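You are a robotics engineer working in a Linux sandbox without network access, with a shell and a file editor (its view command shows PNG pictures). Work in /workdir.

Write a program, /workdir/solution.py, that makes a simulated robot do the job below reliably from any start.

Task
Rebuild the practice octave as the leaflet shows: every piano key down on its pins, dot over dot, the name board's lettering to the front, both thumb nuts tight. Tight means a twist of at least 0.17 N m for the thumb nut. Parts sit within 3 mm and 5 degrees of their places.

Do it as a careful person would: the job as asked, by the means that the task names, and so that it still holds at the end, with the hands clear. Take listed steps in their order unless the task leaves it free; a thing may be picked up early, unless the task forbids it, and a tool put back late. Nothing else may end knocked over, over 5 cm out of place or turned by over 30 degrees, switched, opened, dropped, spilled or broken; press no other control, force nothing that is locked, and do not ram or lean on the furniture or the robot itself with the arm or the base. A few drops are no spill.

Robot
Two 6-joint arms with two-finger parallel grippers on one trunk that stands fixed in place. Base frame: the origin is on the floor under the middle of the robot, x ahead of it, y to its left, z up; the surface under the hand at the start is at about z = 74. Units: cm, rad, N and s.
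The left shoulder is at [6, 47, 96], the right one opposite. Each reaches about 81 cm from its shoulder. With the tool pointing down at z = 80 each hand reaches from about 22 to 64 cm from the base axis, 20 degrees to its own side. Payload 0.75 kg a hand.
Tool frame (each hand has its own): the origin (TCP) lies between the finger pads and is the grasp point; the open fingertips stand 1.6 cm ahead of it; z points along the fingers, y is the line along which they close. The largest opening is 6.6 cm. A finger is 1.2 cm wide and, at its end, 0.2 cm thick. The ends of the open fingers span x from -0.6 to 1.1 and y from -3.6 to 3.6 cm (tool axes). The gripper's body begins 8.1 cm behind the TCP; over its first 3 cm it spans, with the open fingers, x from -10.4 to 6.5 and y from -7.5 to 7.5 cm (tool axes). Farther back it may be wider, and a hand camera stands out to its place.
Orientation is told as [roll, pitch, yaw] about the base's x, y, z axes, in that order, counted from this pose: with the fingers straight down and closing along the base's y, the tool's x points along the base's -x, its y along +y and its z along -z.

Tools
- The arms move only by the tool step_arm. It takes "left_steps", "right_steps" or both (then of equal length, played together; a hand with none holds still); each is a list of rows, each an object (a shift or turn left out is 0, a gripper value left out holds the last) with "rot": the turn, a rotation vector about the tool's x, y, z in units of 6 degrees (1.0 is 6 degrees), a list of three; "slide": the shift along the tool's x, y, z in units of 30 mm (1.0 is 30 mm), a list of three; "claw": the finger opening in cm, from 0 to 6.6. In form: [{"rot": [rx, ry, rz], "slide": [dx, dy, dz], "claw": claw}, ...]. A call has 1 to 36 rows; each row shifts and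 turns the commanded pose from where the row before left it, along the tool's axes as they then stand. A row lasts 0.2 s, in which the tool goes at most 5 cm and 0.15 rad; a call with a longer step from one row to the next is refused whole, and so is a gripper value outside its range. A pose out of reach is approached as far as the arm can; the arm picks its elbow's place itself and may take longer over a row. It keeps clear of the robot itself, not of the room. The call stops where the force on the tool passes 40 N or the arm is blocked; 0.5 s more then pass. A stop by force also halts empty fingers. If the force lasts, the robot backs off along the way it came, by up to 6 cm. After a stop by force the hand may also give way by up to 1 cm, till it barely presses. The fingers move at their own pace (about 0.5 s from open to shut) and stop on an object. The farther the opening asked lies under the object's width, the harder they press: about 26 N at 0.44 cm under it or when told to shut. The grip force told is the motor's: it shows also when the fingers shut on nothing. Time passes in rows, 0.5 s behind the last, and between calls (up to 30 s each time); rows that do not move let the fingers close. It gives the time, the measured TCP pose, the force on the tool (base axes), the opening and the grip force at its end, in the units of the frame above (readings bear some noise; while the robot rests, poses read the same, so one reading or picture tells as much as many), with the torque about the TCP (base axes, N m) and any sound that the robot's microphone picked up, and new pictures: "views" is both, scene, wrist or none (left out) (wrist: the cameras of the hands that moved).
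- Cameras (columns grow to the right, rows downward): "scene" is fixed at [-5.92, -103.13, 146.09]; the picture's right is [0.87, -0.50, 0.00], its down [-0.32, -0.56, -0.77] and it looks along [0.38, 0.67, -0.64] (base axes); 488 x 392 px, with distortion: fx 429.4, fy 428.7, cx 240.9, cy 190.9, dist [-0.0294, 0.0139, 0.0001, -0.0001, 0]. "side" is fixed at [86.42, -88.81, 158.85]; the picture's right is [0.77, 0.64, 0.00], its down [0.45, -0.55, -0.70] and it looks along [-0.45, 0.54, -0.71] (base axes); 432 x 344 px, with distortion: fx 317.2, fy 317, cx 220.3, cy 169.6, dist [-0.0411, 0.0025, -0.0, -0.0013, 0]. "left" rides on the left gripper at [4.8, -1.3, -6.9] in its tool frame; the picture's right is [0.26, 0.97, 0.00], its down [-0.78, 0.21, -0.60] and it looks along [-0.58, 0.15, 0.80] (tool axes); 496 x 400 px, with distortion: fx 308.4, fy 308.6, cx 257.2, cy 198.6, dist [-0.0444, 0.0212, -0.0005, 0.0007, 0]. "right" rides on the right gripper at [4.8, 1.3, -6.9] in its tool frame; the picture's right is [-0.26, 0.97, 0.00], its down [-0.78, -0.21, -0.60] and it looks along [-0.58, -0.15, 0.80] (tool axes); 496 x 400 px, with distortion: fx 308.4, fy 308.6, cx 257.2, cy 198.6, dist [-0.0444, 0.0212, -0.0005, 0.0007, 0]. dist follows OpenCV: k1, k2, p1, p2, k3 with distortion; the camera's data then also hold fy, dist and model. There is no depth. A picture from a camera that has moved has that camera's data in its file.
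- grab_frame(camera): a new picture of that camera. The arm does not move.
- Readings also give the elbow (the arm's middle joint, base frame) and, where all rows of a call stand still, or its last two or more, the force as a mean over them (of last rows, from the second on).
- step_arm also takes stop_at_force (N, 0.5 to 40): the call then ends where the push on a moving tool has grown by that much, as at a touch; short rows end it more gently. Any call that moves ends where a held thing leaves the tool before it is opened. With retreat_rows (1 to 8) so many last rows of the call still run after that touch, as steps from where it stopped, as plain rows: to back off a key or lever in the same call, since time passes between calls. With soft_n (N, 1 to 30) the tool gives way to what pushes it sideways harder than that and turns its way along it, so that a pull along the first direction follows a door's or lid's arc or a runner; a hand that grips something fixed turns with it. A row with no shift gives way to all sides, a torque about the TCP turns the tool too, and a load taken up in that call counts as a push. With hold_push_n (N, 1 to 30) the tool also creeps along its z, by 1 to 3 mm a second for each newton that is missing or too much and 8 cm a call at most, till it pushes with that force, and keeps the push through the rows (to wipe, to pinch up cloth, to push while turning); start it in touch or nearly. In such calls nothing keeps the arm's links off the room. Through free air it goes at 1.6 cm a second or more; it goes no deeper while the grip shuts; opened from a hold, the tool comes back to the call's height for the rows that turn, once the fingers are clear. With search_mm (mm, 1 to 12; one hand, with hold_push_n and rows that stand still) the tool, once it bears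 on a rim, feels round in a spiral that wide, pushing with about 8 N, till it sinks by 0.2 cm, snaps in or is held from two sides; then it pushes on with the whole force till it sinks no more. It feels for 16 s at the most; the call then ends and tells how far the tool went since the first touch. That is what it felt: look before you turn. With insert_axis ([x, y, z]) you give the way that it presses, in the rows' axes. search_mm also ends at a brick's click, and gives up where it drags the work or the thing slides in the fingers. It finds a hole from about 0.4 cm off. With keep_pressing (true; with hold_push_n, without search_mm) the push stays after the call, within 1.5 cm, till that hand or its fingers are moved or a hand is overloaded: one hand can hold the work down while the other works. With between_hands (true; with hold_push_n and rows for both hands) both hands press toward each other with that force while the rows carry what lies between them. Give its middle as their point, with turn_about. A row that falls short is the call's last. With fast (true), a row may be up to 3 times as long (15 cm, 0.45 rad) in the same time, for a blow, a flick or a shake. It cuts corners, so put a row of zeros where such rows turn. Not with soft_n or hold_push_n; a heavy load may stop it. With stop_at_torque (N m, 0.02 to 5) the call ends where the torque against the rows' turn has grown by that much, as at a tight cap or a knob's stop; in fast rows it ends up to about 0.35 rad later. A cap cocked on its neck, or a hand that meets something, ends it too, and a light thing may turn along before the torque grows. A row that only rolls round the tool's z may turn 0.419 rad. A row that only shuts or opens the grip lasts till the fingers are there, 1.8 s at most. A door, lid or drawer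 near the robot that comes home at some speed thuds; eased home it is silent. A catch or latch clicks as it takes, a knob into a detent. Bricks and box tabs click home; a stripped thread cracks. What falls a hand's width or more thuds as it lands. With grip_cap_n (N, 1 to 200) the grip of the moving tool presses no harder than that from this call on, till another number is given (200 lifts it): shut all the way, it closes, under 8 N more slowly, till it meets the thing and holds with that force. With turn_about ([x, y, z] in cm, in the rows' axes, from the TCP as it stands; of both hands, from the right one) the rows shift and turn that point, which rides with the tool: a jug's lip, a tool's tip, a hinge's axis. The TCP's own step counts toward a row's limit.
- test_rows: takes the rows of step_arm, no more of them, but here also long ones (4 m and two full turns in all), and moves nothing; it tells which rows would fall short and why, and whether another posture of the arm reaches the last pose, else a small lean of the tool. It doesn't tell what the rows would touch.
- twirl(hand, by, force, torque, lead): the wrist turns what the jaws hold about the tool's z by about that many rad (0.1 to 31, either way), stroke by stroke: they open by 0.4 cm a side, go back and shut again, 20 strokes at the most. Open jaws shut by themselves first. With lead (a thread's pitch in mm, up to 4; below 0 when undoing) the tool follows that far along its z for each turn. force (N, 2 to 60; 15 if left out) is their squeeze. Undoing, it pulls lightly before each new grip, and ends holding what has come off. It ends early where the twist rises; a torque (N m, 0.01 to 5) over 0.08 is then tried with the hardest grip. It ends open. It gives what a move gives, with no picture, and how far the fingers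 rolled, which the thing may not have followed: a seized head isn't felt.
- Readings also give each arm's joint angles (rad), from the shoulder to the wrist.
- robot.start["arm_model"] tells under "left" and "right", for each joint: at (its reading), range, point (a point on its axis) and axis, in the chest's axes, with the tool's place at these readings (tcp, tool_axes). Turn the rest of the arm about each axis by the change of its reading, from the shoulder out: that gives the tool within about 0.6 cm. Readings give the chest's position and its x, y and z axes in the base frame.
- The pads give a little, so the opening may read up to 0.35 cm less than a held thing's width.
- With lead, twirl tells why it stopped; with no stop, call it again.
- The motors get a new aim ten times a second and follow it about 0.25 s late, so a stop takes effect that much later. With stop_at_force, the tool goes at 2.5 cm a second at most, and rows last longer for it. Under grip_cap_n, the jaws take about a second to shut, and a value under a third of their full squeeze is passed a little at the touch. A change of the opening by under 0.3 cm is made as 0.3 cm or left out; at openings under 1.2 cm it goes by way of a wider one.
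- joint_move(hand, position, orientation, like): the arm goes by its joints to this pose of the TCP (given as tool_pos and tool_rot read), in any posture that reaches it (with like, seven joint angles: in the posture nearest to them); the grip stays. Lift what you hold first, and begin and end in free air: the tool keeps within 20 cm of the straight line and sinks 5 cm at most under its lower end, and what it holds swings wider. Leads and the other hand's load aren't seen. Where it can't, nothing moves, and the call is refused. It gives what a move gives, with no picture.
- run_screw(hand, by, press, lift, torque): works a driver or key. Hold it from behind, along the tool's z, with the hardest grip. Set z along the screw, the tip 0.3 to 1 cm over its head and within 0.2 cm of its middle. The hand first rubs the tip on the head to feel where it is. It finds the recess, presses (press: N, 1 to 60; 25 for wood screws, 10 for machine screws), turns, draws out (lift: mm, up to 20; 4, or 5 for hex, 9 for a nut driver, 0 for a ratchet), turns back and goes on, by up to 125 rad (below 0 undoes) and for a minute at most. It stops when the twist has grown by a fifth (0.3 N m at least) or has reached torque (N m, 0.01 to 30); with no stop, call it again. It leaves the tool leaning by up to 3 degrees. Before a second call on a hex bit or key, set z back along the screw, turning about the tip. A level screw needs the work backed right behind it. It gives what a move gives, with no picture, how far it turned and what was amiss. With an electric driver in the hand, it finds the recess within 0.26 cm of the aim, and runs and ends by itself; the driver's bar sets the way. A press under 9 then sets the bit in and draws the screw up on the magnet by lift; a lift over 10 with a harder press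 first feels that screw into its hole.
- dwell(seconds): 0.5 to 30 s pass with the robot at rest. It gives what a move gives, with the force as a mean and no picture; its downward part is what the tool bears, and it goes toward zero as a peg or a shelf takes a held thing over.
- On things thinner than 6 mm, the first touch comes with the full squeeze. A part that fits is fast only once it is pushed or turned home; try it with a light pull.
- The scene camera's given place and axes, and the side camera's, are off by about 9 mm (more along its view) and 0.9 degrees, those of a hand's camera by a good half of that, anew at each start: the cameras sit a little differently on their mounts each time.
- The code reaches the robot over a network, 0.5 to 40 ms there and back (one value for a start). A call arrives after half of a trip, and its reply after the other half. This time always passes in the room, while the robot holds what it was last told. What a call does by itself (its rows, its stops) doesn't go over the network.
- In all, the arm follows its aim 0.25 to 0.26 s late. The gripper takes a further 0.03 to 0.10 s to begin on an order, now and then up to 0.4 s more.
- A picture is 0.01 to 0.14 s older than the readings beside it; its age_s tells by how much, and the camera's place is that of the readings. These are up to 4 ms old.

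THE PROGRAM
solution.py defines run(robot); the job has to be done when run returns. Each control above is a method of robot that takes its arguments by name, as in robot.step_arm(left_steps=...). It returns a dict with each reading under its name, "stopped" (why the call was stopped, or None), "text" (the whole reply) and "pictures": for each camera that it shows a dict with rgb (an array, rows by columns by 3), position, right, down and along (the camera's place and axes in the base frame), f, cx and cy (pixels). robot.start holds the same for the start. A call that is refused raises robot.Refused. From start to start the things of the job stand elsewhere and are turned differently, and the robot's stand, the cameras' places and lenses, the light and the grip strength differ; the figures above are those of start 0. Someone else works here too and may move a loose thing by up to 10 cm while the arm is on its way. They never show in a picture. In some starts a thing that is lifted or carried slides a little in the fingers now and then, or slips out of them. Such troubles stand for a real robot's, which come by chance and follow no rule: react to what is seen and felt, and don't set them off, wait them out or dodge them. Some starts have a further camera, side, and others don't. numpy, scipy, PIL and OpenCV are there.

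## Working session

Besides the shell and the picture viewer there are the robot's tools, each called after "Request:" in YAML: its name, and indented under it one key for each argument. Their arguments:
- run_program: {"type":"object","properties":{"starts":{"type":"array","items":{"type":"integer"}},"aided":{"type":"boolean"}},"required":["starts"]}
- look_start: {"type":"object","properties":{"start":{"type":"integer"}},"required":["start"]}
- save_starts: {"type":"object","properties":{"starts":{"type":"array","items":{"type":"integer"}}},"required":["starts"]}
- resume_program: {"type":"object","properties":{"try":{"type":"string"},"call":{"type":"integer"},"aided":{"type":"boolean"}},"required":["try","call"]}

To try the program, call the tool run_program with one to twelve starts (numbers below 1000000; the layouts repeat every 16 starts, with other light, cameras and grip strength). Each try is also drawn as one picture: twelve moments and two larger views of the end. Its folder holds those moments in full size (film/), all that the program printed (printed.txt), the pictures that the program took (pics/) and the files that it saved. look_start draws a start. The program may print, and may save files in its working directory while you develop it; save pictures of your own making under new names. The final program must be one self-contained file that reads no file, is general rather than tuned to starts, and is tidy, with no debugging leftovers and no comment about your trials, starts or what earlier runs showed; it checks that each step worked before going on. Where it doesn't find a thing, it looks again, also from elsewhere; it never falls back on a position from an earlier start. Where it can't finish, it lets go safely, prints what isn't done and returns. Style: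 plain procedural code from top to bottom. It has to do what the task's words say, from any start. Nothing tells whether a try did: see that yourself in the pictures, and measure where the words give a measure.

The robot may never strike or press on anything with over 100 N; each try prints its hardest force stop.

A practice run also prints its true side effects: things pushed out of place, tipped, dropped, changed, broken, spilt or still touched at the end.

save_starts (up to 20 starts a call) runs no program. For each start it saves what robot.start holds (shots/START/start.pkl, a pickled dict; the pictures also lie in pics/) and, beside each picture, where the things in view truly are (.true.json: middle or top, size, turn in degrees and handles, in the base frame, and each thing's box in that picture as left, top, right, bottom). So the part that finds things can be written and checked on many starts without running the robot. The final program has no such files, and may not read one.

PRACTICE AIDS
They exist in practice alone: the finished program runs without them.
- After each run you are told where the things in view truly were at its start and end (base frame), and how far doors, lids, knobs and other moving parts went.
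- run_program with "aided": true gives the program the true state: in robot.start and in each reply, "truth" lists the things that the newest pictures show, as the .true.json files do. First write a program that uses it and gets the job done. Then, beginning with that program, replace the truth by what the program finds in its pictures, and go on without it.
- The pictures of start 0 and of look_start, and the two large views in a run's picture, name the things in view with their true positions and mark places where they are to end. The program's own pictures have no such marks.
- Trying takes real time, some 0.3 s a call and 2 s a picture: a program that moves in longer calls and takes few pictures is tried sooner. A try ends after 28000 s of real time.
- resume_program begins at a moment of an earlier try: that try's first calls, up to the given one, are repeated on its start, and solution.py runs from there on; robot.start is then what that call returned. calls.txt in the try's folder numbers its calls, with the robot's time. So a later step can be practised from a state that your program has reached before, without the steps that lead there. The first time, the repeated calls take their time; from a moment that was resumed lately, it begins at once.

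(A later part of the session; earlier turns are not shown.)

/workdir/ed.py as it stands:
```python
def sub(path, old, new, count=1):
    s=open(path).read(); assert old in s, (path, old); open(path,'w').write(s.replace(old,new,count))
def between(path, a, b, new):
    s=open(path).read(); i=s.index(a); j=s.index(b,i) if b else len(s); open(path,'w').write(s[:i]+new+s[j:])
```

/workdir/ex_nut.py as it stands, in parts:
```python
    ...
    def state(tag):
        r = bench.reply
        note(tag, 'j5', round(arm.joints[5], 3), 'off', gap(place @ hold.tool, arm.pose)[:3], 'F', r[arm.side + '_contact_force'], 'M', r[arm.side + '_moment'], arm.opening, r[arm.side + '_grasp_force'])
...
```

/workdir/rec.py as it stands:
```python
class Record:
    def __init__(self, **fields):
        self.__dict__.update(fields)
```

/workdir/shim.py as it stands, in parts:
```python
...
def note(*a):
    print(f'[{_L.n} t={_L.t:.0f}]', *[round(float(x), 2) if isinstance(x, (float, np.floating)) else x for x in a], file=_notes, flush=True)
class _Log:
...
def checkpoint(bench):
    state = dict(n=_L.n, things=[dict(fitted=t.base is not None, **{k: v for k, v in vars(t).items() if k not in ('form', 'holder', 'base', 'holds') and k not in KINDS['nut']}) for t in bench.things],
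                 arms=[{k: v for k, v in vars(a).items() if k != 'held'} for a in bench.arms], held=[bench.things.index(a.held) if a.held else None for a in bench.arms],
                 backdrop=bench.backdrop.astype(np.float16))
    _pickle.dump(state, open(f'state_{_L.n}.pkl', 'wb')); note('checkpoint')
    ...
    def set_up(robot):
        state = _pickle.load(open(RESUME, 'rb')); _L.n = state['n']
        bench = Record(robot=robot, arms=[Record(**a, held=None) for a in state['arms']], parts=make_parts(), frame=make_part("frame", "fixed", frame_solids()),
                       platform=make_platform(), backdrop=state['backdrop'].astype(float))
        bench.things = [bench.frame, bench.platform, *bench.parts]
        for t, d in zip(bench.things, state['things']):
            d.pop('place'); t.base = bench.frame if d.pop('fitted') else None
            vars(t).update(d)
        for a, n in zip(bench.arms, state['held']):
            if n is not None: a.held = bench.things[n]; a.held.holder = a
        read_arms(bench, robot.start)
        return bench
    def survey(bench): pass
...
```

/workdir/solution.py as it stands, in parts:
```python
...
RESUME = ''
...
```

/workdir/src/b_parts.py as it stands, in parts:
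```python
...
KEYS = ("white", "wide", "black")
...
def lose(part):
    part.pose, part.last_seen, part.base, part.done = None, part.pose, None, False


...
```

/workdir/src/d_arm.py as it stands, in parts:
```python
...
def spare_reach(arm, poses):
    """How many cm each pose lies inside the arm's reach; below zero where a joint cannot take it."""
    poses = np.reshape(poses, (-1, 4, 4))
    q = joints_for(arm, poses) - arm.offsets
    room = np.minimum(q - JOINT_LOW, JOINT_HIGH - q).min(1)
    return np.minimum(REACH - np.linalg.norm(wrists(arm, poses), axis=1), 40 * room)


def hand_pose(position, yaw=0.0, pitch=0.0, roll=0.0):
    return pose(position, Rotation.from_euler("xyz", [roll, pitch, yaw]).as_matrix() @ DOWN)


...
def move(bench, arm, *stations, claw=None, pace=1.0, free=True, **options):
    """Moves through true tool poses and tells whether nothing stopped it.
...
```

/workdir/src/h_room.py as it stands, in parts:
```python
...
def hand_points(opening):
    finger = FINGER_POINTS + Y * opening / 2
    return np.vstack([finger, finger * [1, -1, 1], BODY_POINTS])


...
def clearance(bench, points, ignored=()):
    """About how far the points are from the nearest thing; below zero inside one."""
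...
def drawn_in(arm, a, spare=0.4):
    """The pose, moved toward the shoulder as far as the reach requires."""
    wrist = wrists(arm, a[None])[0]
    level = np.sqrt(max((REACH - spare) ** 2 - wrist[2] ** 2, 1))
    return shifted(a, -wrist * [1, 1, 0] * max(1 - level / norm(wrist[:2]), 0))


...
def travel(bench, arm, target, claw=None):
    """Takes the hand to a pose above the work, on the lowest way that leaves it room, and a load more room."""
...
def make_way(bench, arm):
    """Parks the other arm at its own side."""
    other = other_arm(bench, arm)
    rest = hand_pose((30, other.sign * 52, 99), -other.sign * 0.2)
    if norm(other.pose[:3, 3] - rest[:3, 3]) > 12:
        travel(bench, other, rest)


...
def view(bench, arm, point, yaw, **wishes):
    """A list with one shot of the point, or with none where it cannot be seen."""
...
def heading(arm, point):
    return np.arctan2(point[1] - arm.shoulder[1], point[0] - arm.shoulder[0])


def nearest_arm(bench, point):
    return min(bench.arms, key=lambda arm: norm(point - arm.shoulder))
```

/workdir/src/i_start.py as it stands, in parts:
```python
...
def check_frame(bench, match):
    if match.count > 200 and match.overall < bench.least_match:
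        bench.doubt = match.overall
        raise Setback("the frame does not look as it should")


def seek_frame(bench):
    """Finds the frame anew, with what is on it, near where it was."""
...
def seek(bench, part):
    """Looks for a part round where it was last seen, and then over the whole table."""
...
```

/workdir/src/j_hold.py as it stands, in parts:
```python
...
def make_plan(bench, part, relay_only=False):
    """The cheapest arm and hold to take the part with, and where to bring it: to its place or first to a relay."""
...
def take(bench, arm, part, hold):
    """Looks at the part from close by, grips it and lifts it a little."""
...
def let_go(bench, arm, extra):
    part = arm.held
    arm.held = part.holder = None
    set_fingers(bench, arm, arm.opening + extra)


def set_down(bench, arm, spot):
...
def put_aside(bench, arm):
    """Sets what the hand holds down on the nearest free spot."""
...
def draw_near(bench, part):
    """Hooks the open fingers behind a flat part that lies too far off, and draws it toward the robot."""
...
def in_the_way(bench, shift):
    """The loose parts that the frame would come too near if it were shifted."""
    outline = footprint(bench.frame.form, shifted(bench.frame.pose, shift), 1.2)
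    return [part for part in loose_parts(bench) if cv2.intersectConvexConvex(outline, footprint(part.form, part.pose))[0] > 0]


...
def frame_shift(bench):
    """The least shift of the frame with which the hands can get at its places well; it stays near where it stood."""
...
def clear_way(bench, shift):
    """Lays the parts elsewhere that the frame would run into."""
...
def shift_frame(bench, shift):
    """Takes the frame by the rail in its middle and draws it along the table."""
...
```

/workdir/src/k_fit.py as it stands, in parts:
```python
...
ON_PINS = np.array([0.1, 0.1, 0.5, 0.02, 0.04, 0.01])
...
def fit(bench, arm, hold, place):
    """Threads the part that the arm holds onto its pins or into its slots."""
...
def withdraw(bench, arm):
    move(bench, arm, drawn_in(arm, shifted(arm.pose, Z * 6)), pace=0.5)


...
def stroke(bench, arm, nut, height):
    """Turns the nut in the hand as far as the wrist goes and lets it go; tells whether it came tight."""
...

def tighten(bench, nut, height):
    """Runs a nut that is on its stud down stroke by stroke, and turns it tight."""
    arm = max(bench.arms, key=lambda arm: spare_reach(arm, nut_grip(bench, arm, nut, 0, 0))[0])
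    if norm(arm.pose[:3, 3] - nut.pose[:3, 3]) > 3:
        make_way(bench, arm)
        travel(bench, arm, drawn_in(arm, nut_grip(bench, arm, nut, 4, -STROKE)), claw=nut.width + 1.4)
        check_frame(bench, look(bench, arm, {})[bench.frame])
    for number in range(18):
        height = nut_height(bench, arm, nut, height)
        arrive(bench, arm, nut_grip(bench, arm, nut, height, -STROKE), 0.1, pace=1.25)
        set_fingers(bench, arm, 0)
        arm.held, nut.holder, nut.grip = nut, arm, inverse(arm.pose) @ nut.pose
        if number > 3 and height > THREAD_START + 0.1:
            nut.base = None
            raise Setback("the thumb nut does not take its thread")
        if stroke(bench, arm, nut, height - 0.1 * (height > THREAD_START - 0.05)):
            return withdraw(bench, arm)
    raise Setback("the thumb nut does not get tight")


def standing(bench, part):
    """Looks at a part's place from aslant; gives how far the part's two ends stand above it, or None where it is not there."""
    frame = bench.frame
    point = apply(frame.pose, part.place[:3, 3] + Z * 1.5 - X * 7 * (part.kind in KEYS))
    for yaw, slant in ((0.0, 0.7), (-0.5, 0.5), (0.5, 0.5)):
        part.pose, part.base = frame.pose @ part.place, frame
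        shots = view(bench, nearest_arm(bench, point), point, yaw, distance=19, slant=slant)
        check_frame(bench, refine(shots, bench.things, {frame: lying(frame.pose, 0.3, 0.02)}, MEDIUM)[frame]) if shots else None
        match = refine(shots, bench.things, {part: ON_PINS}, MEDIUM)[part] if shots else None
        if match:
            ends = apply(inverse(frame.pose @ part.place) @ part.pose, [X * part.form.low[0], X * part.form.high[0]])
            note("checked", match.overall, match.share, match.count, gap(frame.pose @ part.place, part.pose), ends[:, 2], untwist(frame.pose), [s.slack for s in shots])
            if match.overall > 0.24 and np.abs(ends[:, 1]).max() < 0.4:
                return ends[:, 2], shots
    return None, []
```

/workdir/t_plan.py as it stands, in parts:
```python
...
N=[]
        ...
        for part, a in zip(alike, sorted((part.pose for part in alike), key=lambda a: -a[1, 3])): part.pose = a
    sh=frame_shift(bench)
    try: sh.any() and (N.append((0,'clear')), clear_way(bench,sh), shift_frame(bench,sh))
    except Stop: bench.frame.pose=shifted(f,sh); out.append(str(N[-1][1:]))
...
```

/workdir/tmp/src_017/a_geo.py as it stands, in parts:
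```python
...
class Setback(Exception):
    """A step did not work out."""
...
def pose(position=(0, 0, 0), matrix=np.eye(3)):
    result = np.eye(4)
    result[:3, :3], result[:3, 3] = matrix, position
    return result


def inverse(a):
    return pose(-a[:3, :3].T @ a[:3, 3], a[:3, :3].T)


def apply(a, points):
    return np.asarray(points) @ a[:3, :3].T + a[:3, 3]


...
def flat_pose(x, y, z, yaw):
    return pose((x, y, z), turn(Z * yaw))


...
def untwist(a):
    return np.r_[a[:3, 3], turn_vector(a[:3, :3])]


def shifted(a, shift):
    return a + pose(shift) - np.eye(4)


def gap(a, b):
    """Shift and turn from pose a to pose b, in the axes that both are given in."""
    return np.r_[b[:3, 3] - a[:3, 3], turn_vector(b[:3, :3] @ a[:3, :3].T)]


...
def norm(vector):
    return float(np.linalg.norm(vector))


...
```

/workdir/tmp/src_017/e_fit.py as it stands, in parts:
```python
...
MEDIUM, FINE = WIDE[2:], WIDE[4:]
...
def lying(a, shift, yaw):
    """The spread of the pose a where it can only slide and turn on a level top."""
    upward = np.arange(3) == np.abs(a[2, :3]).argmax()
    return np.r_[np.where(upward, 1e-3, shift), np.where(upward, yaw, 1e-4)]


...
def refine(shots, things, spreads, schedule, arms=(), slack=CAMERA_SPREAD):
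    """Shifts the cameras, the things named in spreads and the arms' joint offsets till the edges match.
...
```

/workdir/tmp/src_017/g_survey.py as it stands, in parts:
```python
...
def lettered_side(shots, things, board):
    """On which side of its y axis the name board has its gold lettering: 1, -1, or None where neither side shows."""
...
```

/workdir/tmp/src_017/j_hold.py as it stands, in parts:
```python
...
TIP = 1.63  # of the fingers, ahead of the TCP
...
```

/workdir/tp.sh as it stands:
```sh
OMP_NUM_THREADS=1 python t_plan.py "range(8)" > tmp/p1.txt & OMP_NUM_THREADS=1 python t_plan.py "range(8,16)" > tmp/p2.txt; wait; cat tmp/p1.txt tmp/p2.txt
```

```bash
cd /workdir; python - <<'E'
from ed import *
p='src/k_fit.py'
sub(p,'''def tighten(bench, nut, height):
    """Runs a nut that is on its stud down stroke by stroke, and turns it tight."""
''','''def tighten(bench, nut):
    """Runs a nut that is on its stud down stroke by stroke, and turns it tight."""
    height = 0.5
''')
between(p,'def standing',None,'''def standing(bench, part):
    """Looks at a part's place from aslant; gives how far the part's two ends stand above it, or None where it is not there."""
    frame = bench.frame
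    point = apply(frame.pose, part.place[:3, 3] + Z * 1.5 - X * 7 * (part.kind in KEYS))
    for yaw, slant in ((0.0, 0.7), (-0.5, 0.5), (0.5, 0.3)):
        part.pose, part.base = frame.pose @ part.place, frame
        arm = min(bench.arms, key=lambda arm: norm(point - arm.shoulder) + 0.4 * norm(point - arm.pose[:3, 3]))
        shots = view(bench, arm, point, yaw, distance=19, slant=slant)
        if not shots:
            continue
        check_frame(bench, refine(shots, bench.things, {frame: lying(frame.pose, 0.3, 0.02)}, MEDIUM)[frame])
        match = refine(shots, bench.things, {part: ON_PINS}, MEDIUM)[part]
        ends = apply(inverse(frame.pose @ part.place) @ part.pose, [X * part.form.low[0], X * part.form.high[0]])
        note("checked", match.overall, match.share, match.count, gap(frame.pose @ part.place, part.pose), ends[:, 2], untwist(frame.pose), shots[0].slack)
        if match.overall > 0.24 and np.abs(ends[:, 1]).max() < 0.4:
            if part.kind == "name" and lettered_side(shots, bench.things, part) == -1:
                part.pose, part.base = part.pose @ flat_pose(0, 0, 0, np.pi), None
                raise Setback("the name board's lettering is at the back")
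            return ends[:, 2]
    return None


def press_home(bench, part, ends):
    """Presses with the shut fingers on a part that stands too high, toward its higher end."""
    part.pose = bench.frame.pose @ part.place
    point = apply(part.pose, X * part.form.high[0] * np.clip(2 * (ends[1] - ends[0]), -0.7, 0.7) + Y * part.tail)
    arm = nearest_arm(bench, point)
    a = next(a for a in (hand_pose(point + Z * TIP, heading(arm, point), -lean) for lean in np.arange(0, 1.3, 0.1))
             if spare_reach(arm, shifted(a, Z * 5))[0] > 0.5 or a[2, 2] > -0.4)
    while clearance(bench, apply(a, hand_points(0))) < 0:
        a = shifted(a, Z * 0.1)
    make_way(bench, arm)
    travel(bench, arm, drawn_in(arm, shifted(a, Z * (max(ends) + 2.5))), claw=0)
    aside = part.pose[:3, 1] * 0.3
    move(bench, arm, *(shifted(a, step - Z * 0.7) for step in (0 * aside, aside, -aside, 0 * aside)), pace=0.1, free=False)
    withdraw(bench, arm)


def secure(bench, part):
    """Makes sure that a part which was put on the frame is down in its place."""
    if part.kind == "nut":
        tighten(bench, part)
    for presses in range(3):
        ends = standing(bench, part)
        if ends is None:
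            lose(part)
            raise Setback(f"the {part.name} is not in its place")
        if max(ends) < 0.28:
            part.pose, part.done = bench.frame.pose @ part.place, True
            return
        if presses < 2 and part.kind != "nut":
            press_home(bench, part, ends)
    part.base = part.base if part.kind == "nut" else None
    raise Setback(f"the {part.name} does not go down")


def bring(bench, part):
    """Takes a loose part one stage on: within reach, to a spot from which it can be fitted, or onto the frame."""
    plan = make_plan(bench, part)
    if plan is None:
        return draw_near(bench, part)
    note("==", part.name, plan.arm.side, plan.cost, plan.hold.pitch, plan.hold.roll, plan.relay is not None)
    take(bench, plan.arm, part, plan.hold)
    if plan.relay is not None:
        return set_down(bench, plan.arm, plan.relay)
    fit(bench, plan.arm, plan.hold, plan.place)
    part.base = bench.frame
    if part.kind == "nut":
        stroke(bench, plan.arm, part, part.drop - 0.1)
    else:
        let_go(bench, plan.arm, 0.4)
        withdraw(bench, plan.arm)


def free_hands(bench):
    """After a setback: lifts the hands off the work, finds the frame again if need be and sets down what is held."""
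    for arm in bench.arms:
        if arm.held and arm.held.base:
            let_go(bench, arm, 1.4)
        if arm.pose[2, 3] < 88:
            withdraw(bench, arm)
    if bench.doubt is not None:
        seek_frame(bench)
    for arm in bench.arms:
        if arm.held:
            put_aside(bench, arm)


def bring_frame_near(bench):
    shift = frame_shift(bench)
    if shift.any():
        clear_way(bench, shift)
        shift_frame(bench, shift)


def persist(bench, step, finished, tries):
    """Repeats a step till it has done its work, and clears up after each setback; tells whether it was done."""
    troubled = False
    for _ in range(tries):
        if finished():
            break
        checkpoint(bench)
        try:
            if troubled:
                free_hands(bench)
            troubled = False
            step()
        except Setback as setback:
            note("SETBACK", setback)
            print(f"Setback: {setback}.")
            troubled = True
    return finished()


def advance(bench, part):
    if part.pose is None:
        seek(bench, part)
    if part.base is None:
        bring(bench, part)
    if part.base:
        secure(bench, part)
E
cat > main.py <<'E'


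def run(robot):
    bench = set_up(robot)
    survey(bench)
    note([a.offsets for a in bench.arms], bench.frame.pose[:2, 3])
    if not RESUME:
        persist(bench, lambda: bring_frame_near(bench), lambda: not frame_shift(bench).any(), 3)
    for part in bench.parts:
        if not persist(bench, lambda: advance(bench, part), lambda: part.done, 7):
            break
    try:
        free_hands(bench)
    except Setback as setback:
        print(setback)
    for a in bench.arms: make_way(bench, a)
    print(sum(p.done for p in bench.parts))
E
python - <<'E'
from ed import *
p='/workdir/shim.py'
sub(p,"if k not in ('form', 'holder', 'base', 'holds')","if k not in ('form', 'holder', 'base', 'holds', 'solids')")
sub(p,"backdrop=bench.backdrop.astype(np.float16))","backdrop=bench.backdrop.astype(np.float16), home=bench.home)")
sub(p,"backdrop=state['backdrop'].astype(float))","backdrop=state['backdrop'].astype(float), doubt=None, least_match=0.15)")
sub(p,"            vars(t).update(d)\n","            vars(t).update(d); t.done = d.get('done', t.base is not None)\n        bench.home = state.get('home', bench.frame.pose)\n")
p='/workdir/t_plan.py'
sub(p,"    sh=frame_shift(bench)\n","    bench.home=f; bench.doubt=None; sh=frame_shift(bench); out.append(f'{time.time()-t:.0f}s way{len(in_the_way(bench,sh))}')\n")
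sub(p,"(N.append((0,'clear')), clear_way(bench,sh), shift_frame(bench,sh))","shift_frame(bench,sh)")
E
bash tp.sh
```

```text
0 8 5s way0 (array([1.5, 0. , 0. ]), 'right', 0) ch:r0.0 ch:r0.0 roll-0.15 st:r*4.3 na:l*2.4 ra:r0.0 nu:r0.0 nu:r0.0
1 8 5s way0 (array([-2., -1.,  0.]), 'right', 0) roll-0.7 ch:l*7.8 ch:r0.0 st:l1.4 na:l*1.7 Stop()('right', np.float64(0.7000000000000001), 5, array([2.332]), np.float64(0.45660197872715713)) rollNone ra:NONE[ 66.1 -16.   -1.4] nu:r0.0 nu:r0.0
2 8 5s way0 (array([-2., -1.,  0.]), 'right', 0) ch:l*3.2 roll0.15 ch:r*2.6 roll-0.3 st:l*3.9 na:l*1.6 ra:r0.0 nu:r0.0 nu:r0.0
3 9 5s way0 (array([-2., -1.,  0.]), 'right', 0) ch:r*2.5 ch:r0.2 st:l*3.0 na:l*2.5 ra:r0.0 nu:r*1.9 nu:r0.0
4 9 5s way0 (array([-1.5,  1. ,  0. ]), 'right', 0) ch:l*3.1 ch:r1.6 st:l0.0 roll-0.45 na:l*5.4 ra:r0.0 nu:r^6.4 nu:r0.0
5 8 5s way0 (array([-2.5, -1. ,  0. ]), 'right', 0) roll0.6 ch:r*6.2 ch:r1.9 st:l0.9 roll-0.45 na:l*5.0 ra:r0.0 nu:r*2.6 nu:r*1.5
6 8 5s way0 (array([-2., -1.,  0.]), 'right', 0) roll0.3 ch:r*4.6 ch:r0.4 st:l1.4 na:l*2.7 ra:r0.0 nu:r0.0 nu:r0.0
7 8 5s way0 (array([-2.5, -1. ,  0. ]), 'right', 0) ch:r*2.6 roll0.15 ch:r*3.4 st:l0.9 roll-0.15 na:l*2.7 ra:r0.0 nu:r0.0 nu:r0.0
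8 9 5s way0 (array([-1.5, -2. ,  0. ]), 'right', 0) roll0.3 ch:r*4.9 ch:r1.0 st:l1.4 na:l*2.4 ra:r0.3 nu:r*1.7 nu:r0.0
9 8 5s way0 (array([-1.5, -2. ,  0. ]), 'right', 0) ch:r*3.2 ch:r0.3 st:l1.4 roll-0.15 na:l*3.6 ra:r0.0 nu:r0.0 nu:r*2.2
10 8 5s way0 (array([-1.5, -2. ,  0. ]), 'right', 0) ch:l*3.1 ch:l*3.7 st:l1.4 na:l*2.3 ra:r0.0 nu:r0.0 nu:r*1.6
11 8 5s way0 roll0.15 ch:r*3.2 ch:r0.0 st:l*1.4 na:l*1.7 ra:r0.4 nu:r*2.0 nu:r0.0
12 10 6s way1 (array([1.5, 0. , 0. ]), 'right', 0) white:- white:- ch:l*2.9 ch:r1.6 st:l0.0 na:l0.4 ra:r0.0 nu:r*3.1 nu:r0.7
13 11 6s way1 (array([-3.,  2.,  0.]), 'right', 0) roll0.3 ch:l*5.3 ch:r*2.9 st:l0.3 na:l*3.3 Stop()('right', np.float64(0.7000000000000001), 6, array([0.622]), np.float64(0.45660085358139213)) rollNone ra:NONE[ 74.7 -41.1  -1.6] nu:r^6.3 nu:r*1.5
14 9 5s way0 (array([-3.5,  0. ,  0. ]), 'right', 0) ch:r*2.8 roll0.7 ch:r*7.5 roll-0.3 st:l*6.4 roll0.15 na:l*4.3 ra:r0.0 nu:r*1.6 nu:r0.0
15 8 5s way0 (array([2., 0., 0.]), 'right', 0) ch:r0.0 ch:r0.0 st:l0.9 na:l*2.7 ra:r0.0 nu:r0.0 nu:r0.0  File "<stdin>", line 9
    between(p,'def standing',None,'''def standing(bench, part):
                                  ^
SyntaxError: unterminated triple-quoted string literal (detected at line 129)
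```

```bash
cd /workdir; d=$(ls -dt /tmp/bash_jobs.*/*/ | sed -n 2p); ls $d; grep -l "def press_home" -r /tmp/bash_jobs.* 2>/dev/null | head
```

```text
__pycache__
build.sh
bundle.py
calls.py
dev.py
ed.py
ex_cal.py
ex_lib.py
ex_nut.py
fit_finger.py
fit_frame.py
fit_frame2.py
fit_frame3.py
fit_kin.py
fit_kin2.py
fit_parts.py
fit_parts2.py
fit_sag.py
fit_sag2.py
fit_sag3.py
fit_sag4.py
fit_sag5.py
fit_sag6.py
lg.py
lk.py
main.py
models_dev.py
nt.sh
ortho.py
pics
rec.py
runs
shim.py
shots
show.py
solution.py
src
start0
sysid.py
sysid2.py
t_col.py
t_col2.py
t_dbg.py
t_find.py
t_fric.py
t_letter.py
t_loc.py
t_mount.py
t_nut.py
t_parts.py
t_plan.py
t_search.py
t_view.py
t_z.py
t_zoom.py
tmp
tp.sh
tr.py
```

```bash
cd /workdir; ls; wc -l src/*.py main.py shim.py; cat build.sh
```

```text
__pycache__
build.sh
bundle.py
calls.py
dev.py
ed.py
ex_cal.py
ex_lib.py
ex_nut.py
fit_finger.py
fit_frame.py
fit_frame2.py
fit_frame3.py
fit_kin.py
fit_kin2.py
fit_parts.py
fit_parts2.py
fit_sag.py
fit_sag2.py
fit_sag3.py
fit_sag4.py
fit_sag5.py
fit_sag6.py
lg.py
lk.py
main.py
models_dev.py
nt.sh
ortho.py
pics
rec.py
runs
shim.py
shots
show.py
solution.py
src
start0
sysid.py
sysid2.py
t_col.py
t_col2.py
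t_dbg.py
t_find.py
t_fric.py
t_letter.py
t_loc.py
t_mount.py
t_nut.py
t_parts.py
t_plan.py
t_search.py
t_view.py
t_z.py
t_zoom.py
tmp
tp.sh
tr.py
  131 src/a_geo.py
   19 src/b_fing.py
  133 src/b_parts.py
  142 src/c_vis.py
  191 src/d_arm.py
  135 src/e_fit.py
  117 src/f_find.py
  160 src/g_survey.py
  185 src/h_room.py
  152 src/i_start.py
  336 src/j_hold.py
  153 src/k_fit.py
   17 main.py
   69 shim.py
 1940 total
#!/bin/bash
# build.sh [main file] [resume state]: dev build with logging shim
cd /workdir; (cat src/*.py $1; echo "RESUME = '${2:+/workdir/$2}'"; cat shim.py) > solution.py; python -m py_compile solution.py
```

```bash
cd /workdir; cat src/a_*.py src/b_parts.py
```

```text
import functools
import itertools

import cv2
import numpy as np
from scipy.optimize import linear_sum_assignment
from scipy.spatial import ConvexHull
from scipy.spatial.transform import Rotation


class Record:
    def __init__(self, **fields):
        self.__dict__.update(fields)


class Setback(Exception):
    """A step did not work out."""


# ---------------------------------------------------------------- poses (4 x 4, cm)

X, Y, Z = np.eye(3)
DOWN = np.diag([-1.0, 1.0, -1.0])


def turn(vector):
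    return cv2.Rodrigues(np.array(vector, float))[0]


def turn_vector(matrix):
    return Rotation.from_matrix(matrix).as_rotvec()


def pose(position=(0, 0, 0), matrix=np.eye(3)):
    result = np.eye(4)
    result[:3, :3], result[:3, 3] = matrix, position
    return result


def inverse(a):
    return pose(-a[:3, :3].T @ a[:3, 3], a[:3, :3].T)


def apply(a, points):
    return np.asarray(points) @ a[:3, :3].T + a[:3, 3]


def twist(six):
    return pose(six[:3], turn(six[3:]))


def flat_pose(x, y, z, yaw):
    return pose((x, y, z), turn(Z * yaw))


def yaw_of(a):
    return np.arctan2(a[1, 0], a[0, 0])


def untwist(a):
    return np.r_[a[:3, 3], turn_vector(a[:3, :3])]


def shifted(a, shift):
    return a + pose(shift) - np.eye(4)


def gap(a, b):
    """Shift and turn from pose a to pose b, in the axes that both are given in."""
    return np.r_[b[:3, 3] - a[:3, 3], turn_vector(b[:3, :3] @ a[:3, :3].T)]


def nudged(a, six):
    return pose(a[:3, 3] + six[:3], turn(six[3:]) @ a[:3, :3])


def norm(vector):
    return float(np.linalg.norm(vector))


# ---------------------------------------------------------------- shapes made of convex solids

PAINTS = {  # of faces that look up
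    "table": (86, 118, 95), "board": (182, 170, 113), "wood": (195, 198, 135), "white": (220, 263, 245),
    "black": (62, 70, 65), "mahogany": (101, 80, 67), "felt": (74, 107, 83), "steel": (195, 185, 135),
    "brass": (143, 136, 74), "hole": (62, 60, 42), "finger": (58, 62, 60), "shelf": (72, 82, 82),
    "red": (202, 88, 79), "orange": (222, 159, 79), "yellow": (221, 252, 88), "green": (80, 179, 93),
    "teal": (72, 190, 187), "blue": (74, 121, 224), "purple": (121, 91, 181), "pink": (222, 175, 210),
}
PAINT = {name: number for number, name in enumerate(PAINTS)}
LOG_PAINTS = np.log(np.array(list(PAINTS.values())) + 15.0)


def solid(points, paint, traced=True):
    """A convex solid; only the edges of traced solids are sought in pictures."""
    return Record(points=np.array(points, float), paint=PAINT[paint], traced=traced)


def box(xs, ys, zs, paint, traced=True):
    return solid(list(itertools.product(xs, ys, zs)), paint, traced)


def rod(x, y, radius, zs, paint, sides=12, traced=True):
    angles = (np.arange(sides) + 0.5) * 2 * np.pi / sides
    radius = radius * (1 + 3.3 / sides ** 2)
    return solid([(x + radius * np.cos(a), y + radius * np.sin(a), z) for z in zs for a in angles], paint, traced)


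def padded(rows, length):
    return rows[np.minimum(np.arange(length), len(rows) - 1)]


def shape(solids):
    """Packs solids into arrays of corners, face planes and edges."""
    all_planes, edges, faces = [], [], []
    for number, item in enumerate(solids):
        planes = ConvexHull(item.points).equations
        planes = planes[np.unique(planes.round(4) + 0.0, axis=0, return_index=True)[1]]
        on_face = np.abs(item.points @ planes[:, :3].T + planes[:, 3]) < 1e-4
        all_planes.append(padded(planes, 18))
        for i, j in itertools.combinations(range(len(planes)), 2) if item.traced else ():
            shared = np.flatnonzero(on_face[:, i] & on_face[:, j])
            if len(shared) == 2:
                edges.append((number, *shared))
                faces.append((planes[i], planes[j]))
    corners = np.array([padded(item.points, 32) for item in solids])
    edges, faces = np.array(edges, int).reshape(-1, 3), np.array(faces).reshape(-1, 2, 4)
    return Record(corners=corners, planes=np.array(all_planes), paint=np.array([item.paint for item in solids]),
                  edges=edges, ends=corners[edges[:, :1], edges[:, 1:]], faces=faces,
                  sharp=(faces[:, 0, :3] * faces[:, 1, :3]).sum(1) < 0.68,
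                  low=corners.min((0, 1)), high=corners.max((0, 1)))


# ---------------------------------------------------------------- the octave: x to the back, y to the left, z up

TABLE = 74.0
SHELF, SHELF_UNDERSIDE, SHELF_EDGE = 83.3, 77.3, 18.3
SHADE = 0.13  # the lowest edge of a thing is lost in its own shadow
BOARD = 1.7
KEY_BED = BOARD + 1.15
BALANCE_X = 15.2
WHITE_KEYS = {"red": 0.49, "orange": 0.0, "yellow": -0.49, "green": 0.49, "teal": 0.165, "blue": -0.165,
              "purple": -0.49, "pink": 0.0}  # dot colour: how far the tail lies off the head's middle
WHITE_YS = (3.5 - np.arange(8)) * 2.35
BLACK_YS = (7.285, 4.465, 0.335, -2.35, -5.037)
SIDE_Y = 10.74
STUD_X, STUD_FOOT, STUD_TOP = 21.0, BOARD + 3.9, BOARD + 6.03


def frame_solids():
    solids = [box((-1.37, 26.5), (-11.89, 11.89), (SHADE, BOARD), "board"),
              box((14.75, 15.65), (-9.33, 9.33), (BOARD, KEY_BED), "board"),
              box((23.25, 25.55), (-9.42, 9.42), (BOARD, BOARD + 1.03), "board"),
              box((23.27, 25.53), (-9.4, 9.4), (BOARD + 1.03, BOARD + 1.05), "felt")]
    for (colour, tail), y in zip(WHITE_KEYS.items(), WHITE_YS):
        solids.append(rod(1.0, y, 0.8, (BOARD - 0.02, BOARD + 0.005), colour, 16))
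    fronts = [(3.0, y, 0.7, y + tail) for tail, y in zip(WHITE_KEYS.values(), WHITE_YS)]
    for x, y, felt, tail_y in fronts + [(6.8, y, 0.6, y) for y in BLACK_YS]:
        solids += [rod(x, y, felt, (BOARD, BOARD + 0.08), "felt", 16),
                   rod(x, y, 0.17, (BOARD + 0.08, BOARD + 1.45), "steel"),
                   rod(BALANCE_X, tail_y, 0.177, (KEY_BED, BOARD + 3.75), "steel")]
    for side in (1, -1):
        post = (side * 9.57, side * 11.91)
        solids += [rod(x, side * SIDE_Y, 0.3, (BOARD, BOARD + 0.91), "board") for x in (2.8, 9.8)]
        solids += [rod(-0.8, side * 8.0, 0.2, (BOARD, BOARD + 0.65), "steel"),
                   box((12.13, 14.27), post, (BOARD, BOARD + 3.2), "mahogany"),
                   box((12.13, 12.61), post, (BOARD + 3.2, BOARD + 5.78), "mahogany"),
                   box((13.79, 14.27), post, (BOARD + 3.2, BOARD + 5.78), "mahogany"),
                   box((12.61, 13.79), (side * 11.22, post[1]), (BOARD + 3.2, BOARD + 5.78), "mahogany"),
                   box((19.82, 22.17), post, (BOARD, STUD_FOOT), "mahogany"),
                   rod(STUD_X, side * SIDE_Y, 0.27, (STUD_FOOT, STUD_TOP), "brass")]
    return solids


def mark(x, y, radius, z, paint):
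    return rod(x, y, radius, (z - 0.02, z + 0.005), paint, 16 if radius > 0.5 else 12)


def white_key_solids(colour):
    y = WHITE_KEYS[colour]
    head = (-1.12, 1.12)
    tail = head if colour == "pink" else (y - 0.635, y + 0.635)
    return [box((-13, -8.48), head, (SHADE, 1.79), "wood"), box((-8.48, 13), tail, (SHADE, 1.79), "wood"),
            box((-13, -8.48), head, (1.79, 1.8), "white"), box((-8.48, -0.21), tail, (1.79, 1.8), "white"),
            mark(-11.17, 0, 0.79, 1.8, colour), mark(BALANCE_X - 13, y, 0.23, 1.79, "hole")]


def black_key_solids():
    sides = (-0.62, 0.62)
    cap = [(x, y, 1.8) for x in (-10.63, -2.85) for y in (-0.58, 0.58)]
    cap += [(x, y, 2.95) for x in (-10.09, -2.86) for y in (-0.505, 0.505)]
    return [box((-10.65, -2.85), sides, (SHADE, 0.83), "wood"), box((-2.85, 10.62), sides, (SHADE, 1.79), "wood"),
            box((-10.65, -2.85), sides, (0.83, 1.8), "black"), solid(cap, "black"), mark(-0.15, 0, 0.23, 1.79, "hole")]


def cheek_solids():
    profile = ((-5.95, SHADE), (5.95, SHADE), (5.95, 4.4), (-2.97, 4.4), (-5.95, 2.98))
    return [solid([(x, y, z) for x, z in profile for y in (-1.185, 1.185)], "mahogany")]


def bar_solids(length, width, height, paint):
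    return [box((-length / 2, length / 2), (-width / 2, width / 2), (SHADE, height), paint)]


def rail_solids():
    return bar_solids(23.8, 1.75, 1.2, "board") + [mark(x, 0, 0.34, 1.2, "hole") for x in (SIDE_Y, -SIDE_Y)]


def nut_solids():
    return [rod(0, 0, 1.235, (SHADE, 1.45), "brass", 16), mark(0, 0, 0.32, 1.45, "hole")]


def handling(width, depth, grips, spare_grips, heights):
    """How a kind of part is handled.

    It is held so deep, for its fitting at one of the grips along it. Over its place it clears the frame at the
    first height, clears its pins at the second and is let go at the third.
    """
    return dict(zip(("clear", "entry", "drop"), heights), width=width, depth=depth, grips=grips, spare_grips=spare_grips)


KEYS = ("white", "wide", "black")
KINDS = {
    "white": handling(1.27, 1.05, (4.5,), (2.5, 0.5, 6.5), (5.2, 3.3, 1.25)),
    "wide": handling(2.22, 1.05, (4.5,), (2.5, 0.5, 6.5), (5.2, 3.3, 1.25)),
    "black": handling(1.24, 1.05, (2.1,), (0.5, 4.0), (4.2, 3.3, 1.25)),
    "cheek": handling(2.37, 1.05, (0.0, 2.0), (-1.5, 3.5, 4.8), (6.3, 1.5, 0.1)),
    "strip": handling(1.08, 0.7, (0.0,), (-4.0, 4.0, -7.0, 7.0), (3.8, 1.9, 0.35)),
    "name": handling(1.02, 1.4, (0.0,), (-4.0, 4.0, -6.0, 6.0), (3.6, 2.95, 0.2)),
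    "rail": handling(1.75, 0.85, (0.0,), (-4.0, 4.0), (3.4, 2.6, 0.15)),
    "nut": handling(2.47, 1.05, (0.0,), (), (2.2, 1.4, 0.55)),
    "handle": handling(0.9, 0.8, (0.0,), (-2.5, 2.5, -5.0, 5.0), (0, 0, 0)),
}


def make_part(name, kind, solids, place=None, tail=0.0):
    """A part has its origin in the middle of its underside; place is where it belongs on the frame, its base once fitted."""
    return Record(name=name, kind=kind, solids=solids, form=shape(solids), place=place, tail=tail, pose=None,
                  last_seen=None, holder=None, base=None, done=False, **KINDS.get(kind, {}))


def lose(part):
    part.pose, part.last_seen, part.base, part.done = None, part.pose, None, False


def make_platform():
    """The top of the robot's own stand, which serves as a shelf between the hands."""
    platform = make_part("platform", "fixed", [box((-20, SHELF_EDGE), (-59, 59), (SHELF_UNDERSIDE, SHELF), "shelf", False)])
    platform.pose = np.eye(4)
    return platform


def make_parts():
    """The parts in the leaflet's order."""
    across = np.pi / 2
    parts = [make_part(colour + " key", "wide" if colour == "pink" else "white", white_key_solids(colour),
                       flat_pose(13.0, y, KEY_BED, 0), WHITE_KEYS[colour]) for colour, y in zip(WHITE_KEYS, WHITE_YS)]
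    parts += [make_part("black key", "black", black_key_solids(), flat_pose(15.35, y, KEY_BED, 0)) for y in BLACK_YS]
    parts += [make_part("cheek block", "cheek", cheek_solids(), flat_pose(6.0, y, BOARD, 0)) for y in (SIDE_Y, -SIDE_Y)]
    parts += [make_part("front strip", "strip", bar_solids(23.8, 1.08, 2.15, "mahogany"), flat_pose(-0.8, 0, BOARD, across)),
              make_part("name board", "name", bar_solids(22.16, 1.02, 3.35, "black"), flat_pose(13.2, 0, BOARD + 3.2, across)),
              make_part("rail", "rail", rail_solids(), flat_pose(STUD_X, 0, STUD_FOOT, across))]
    parts += [make_part("thumb nut", "nut", nut_solids(), flat_pose(STUD_X, y, STUD_FOOT + 1.2, 0)) for y in (SIDE_Y, -SIDE_Y)]
    return parts
```

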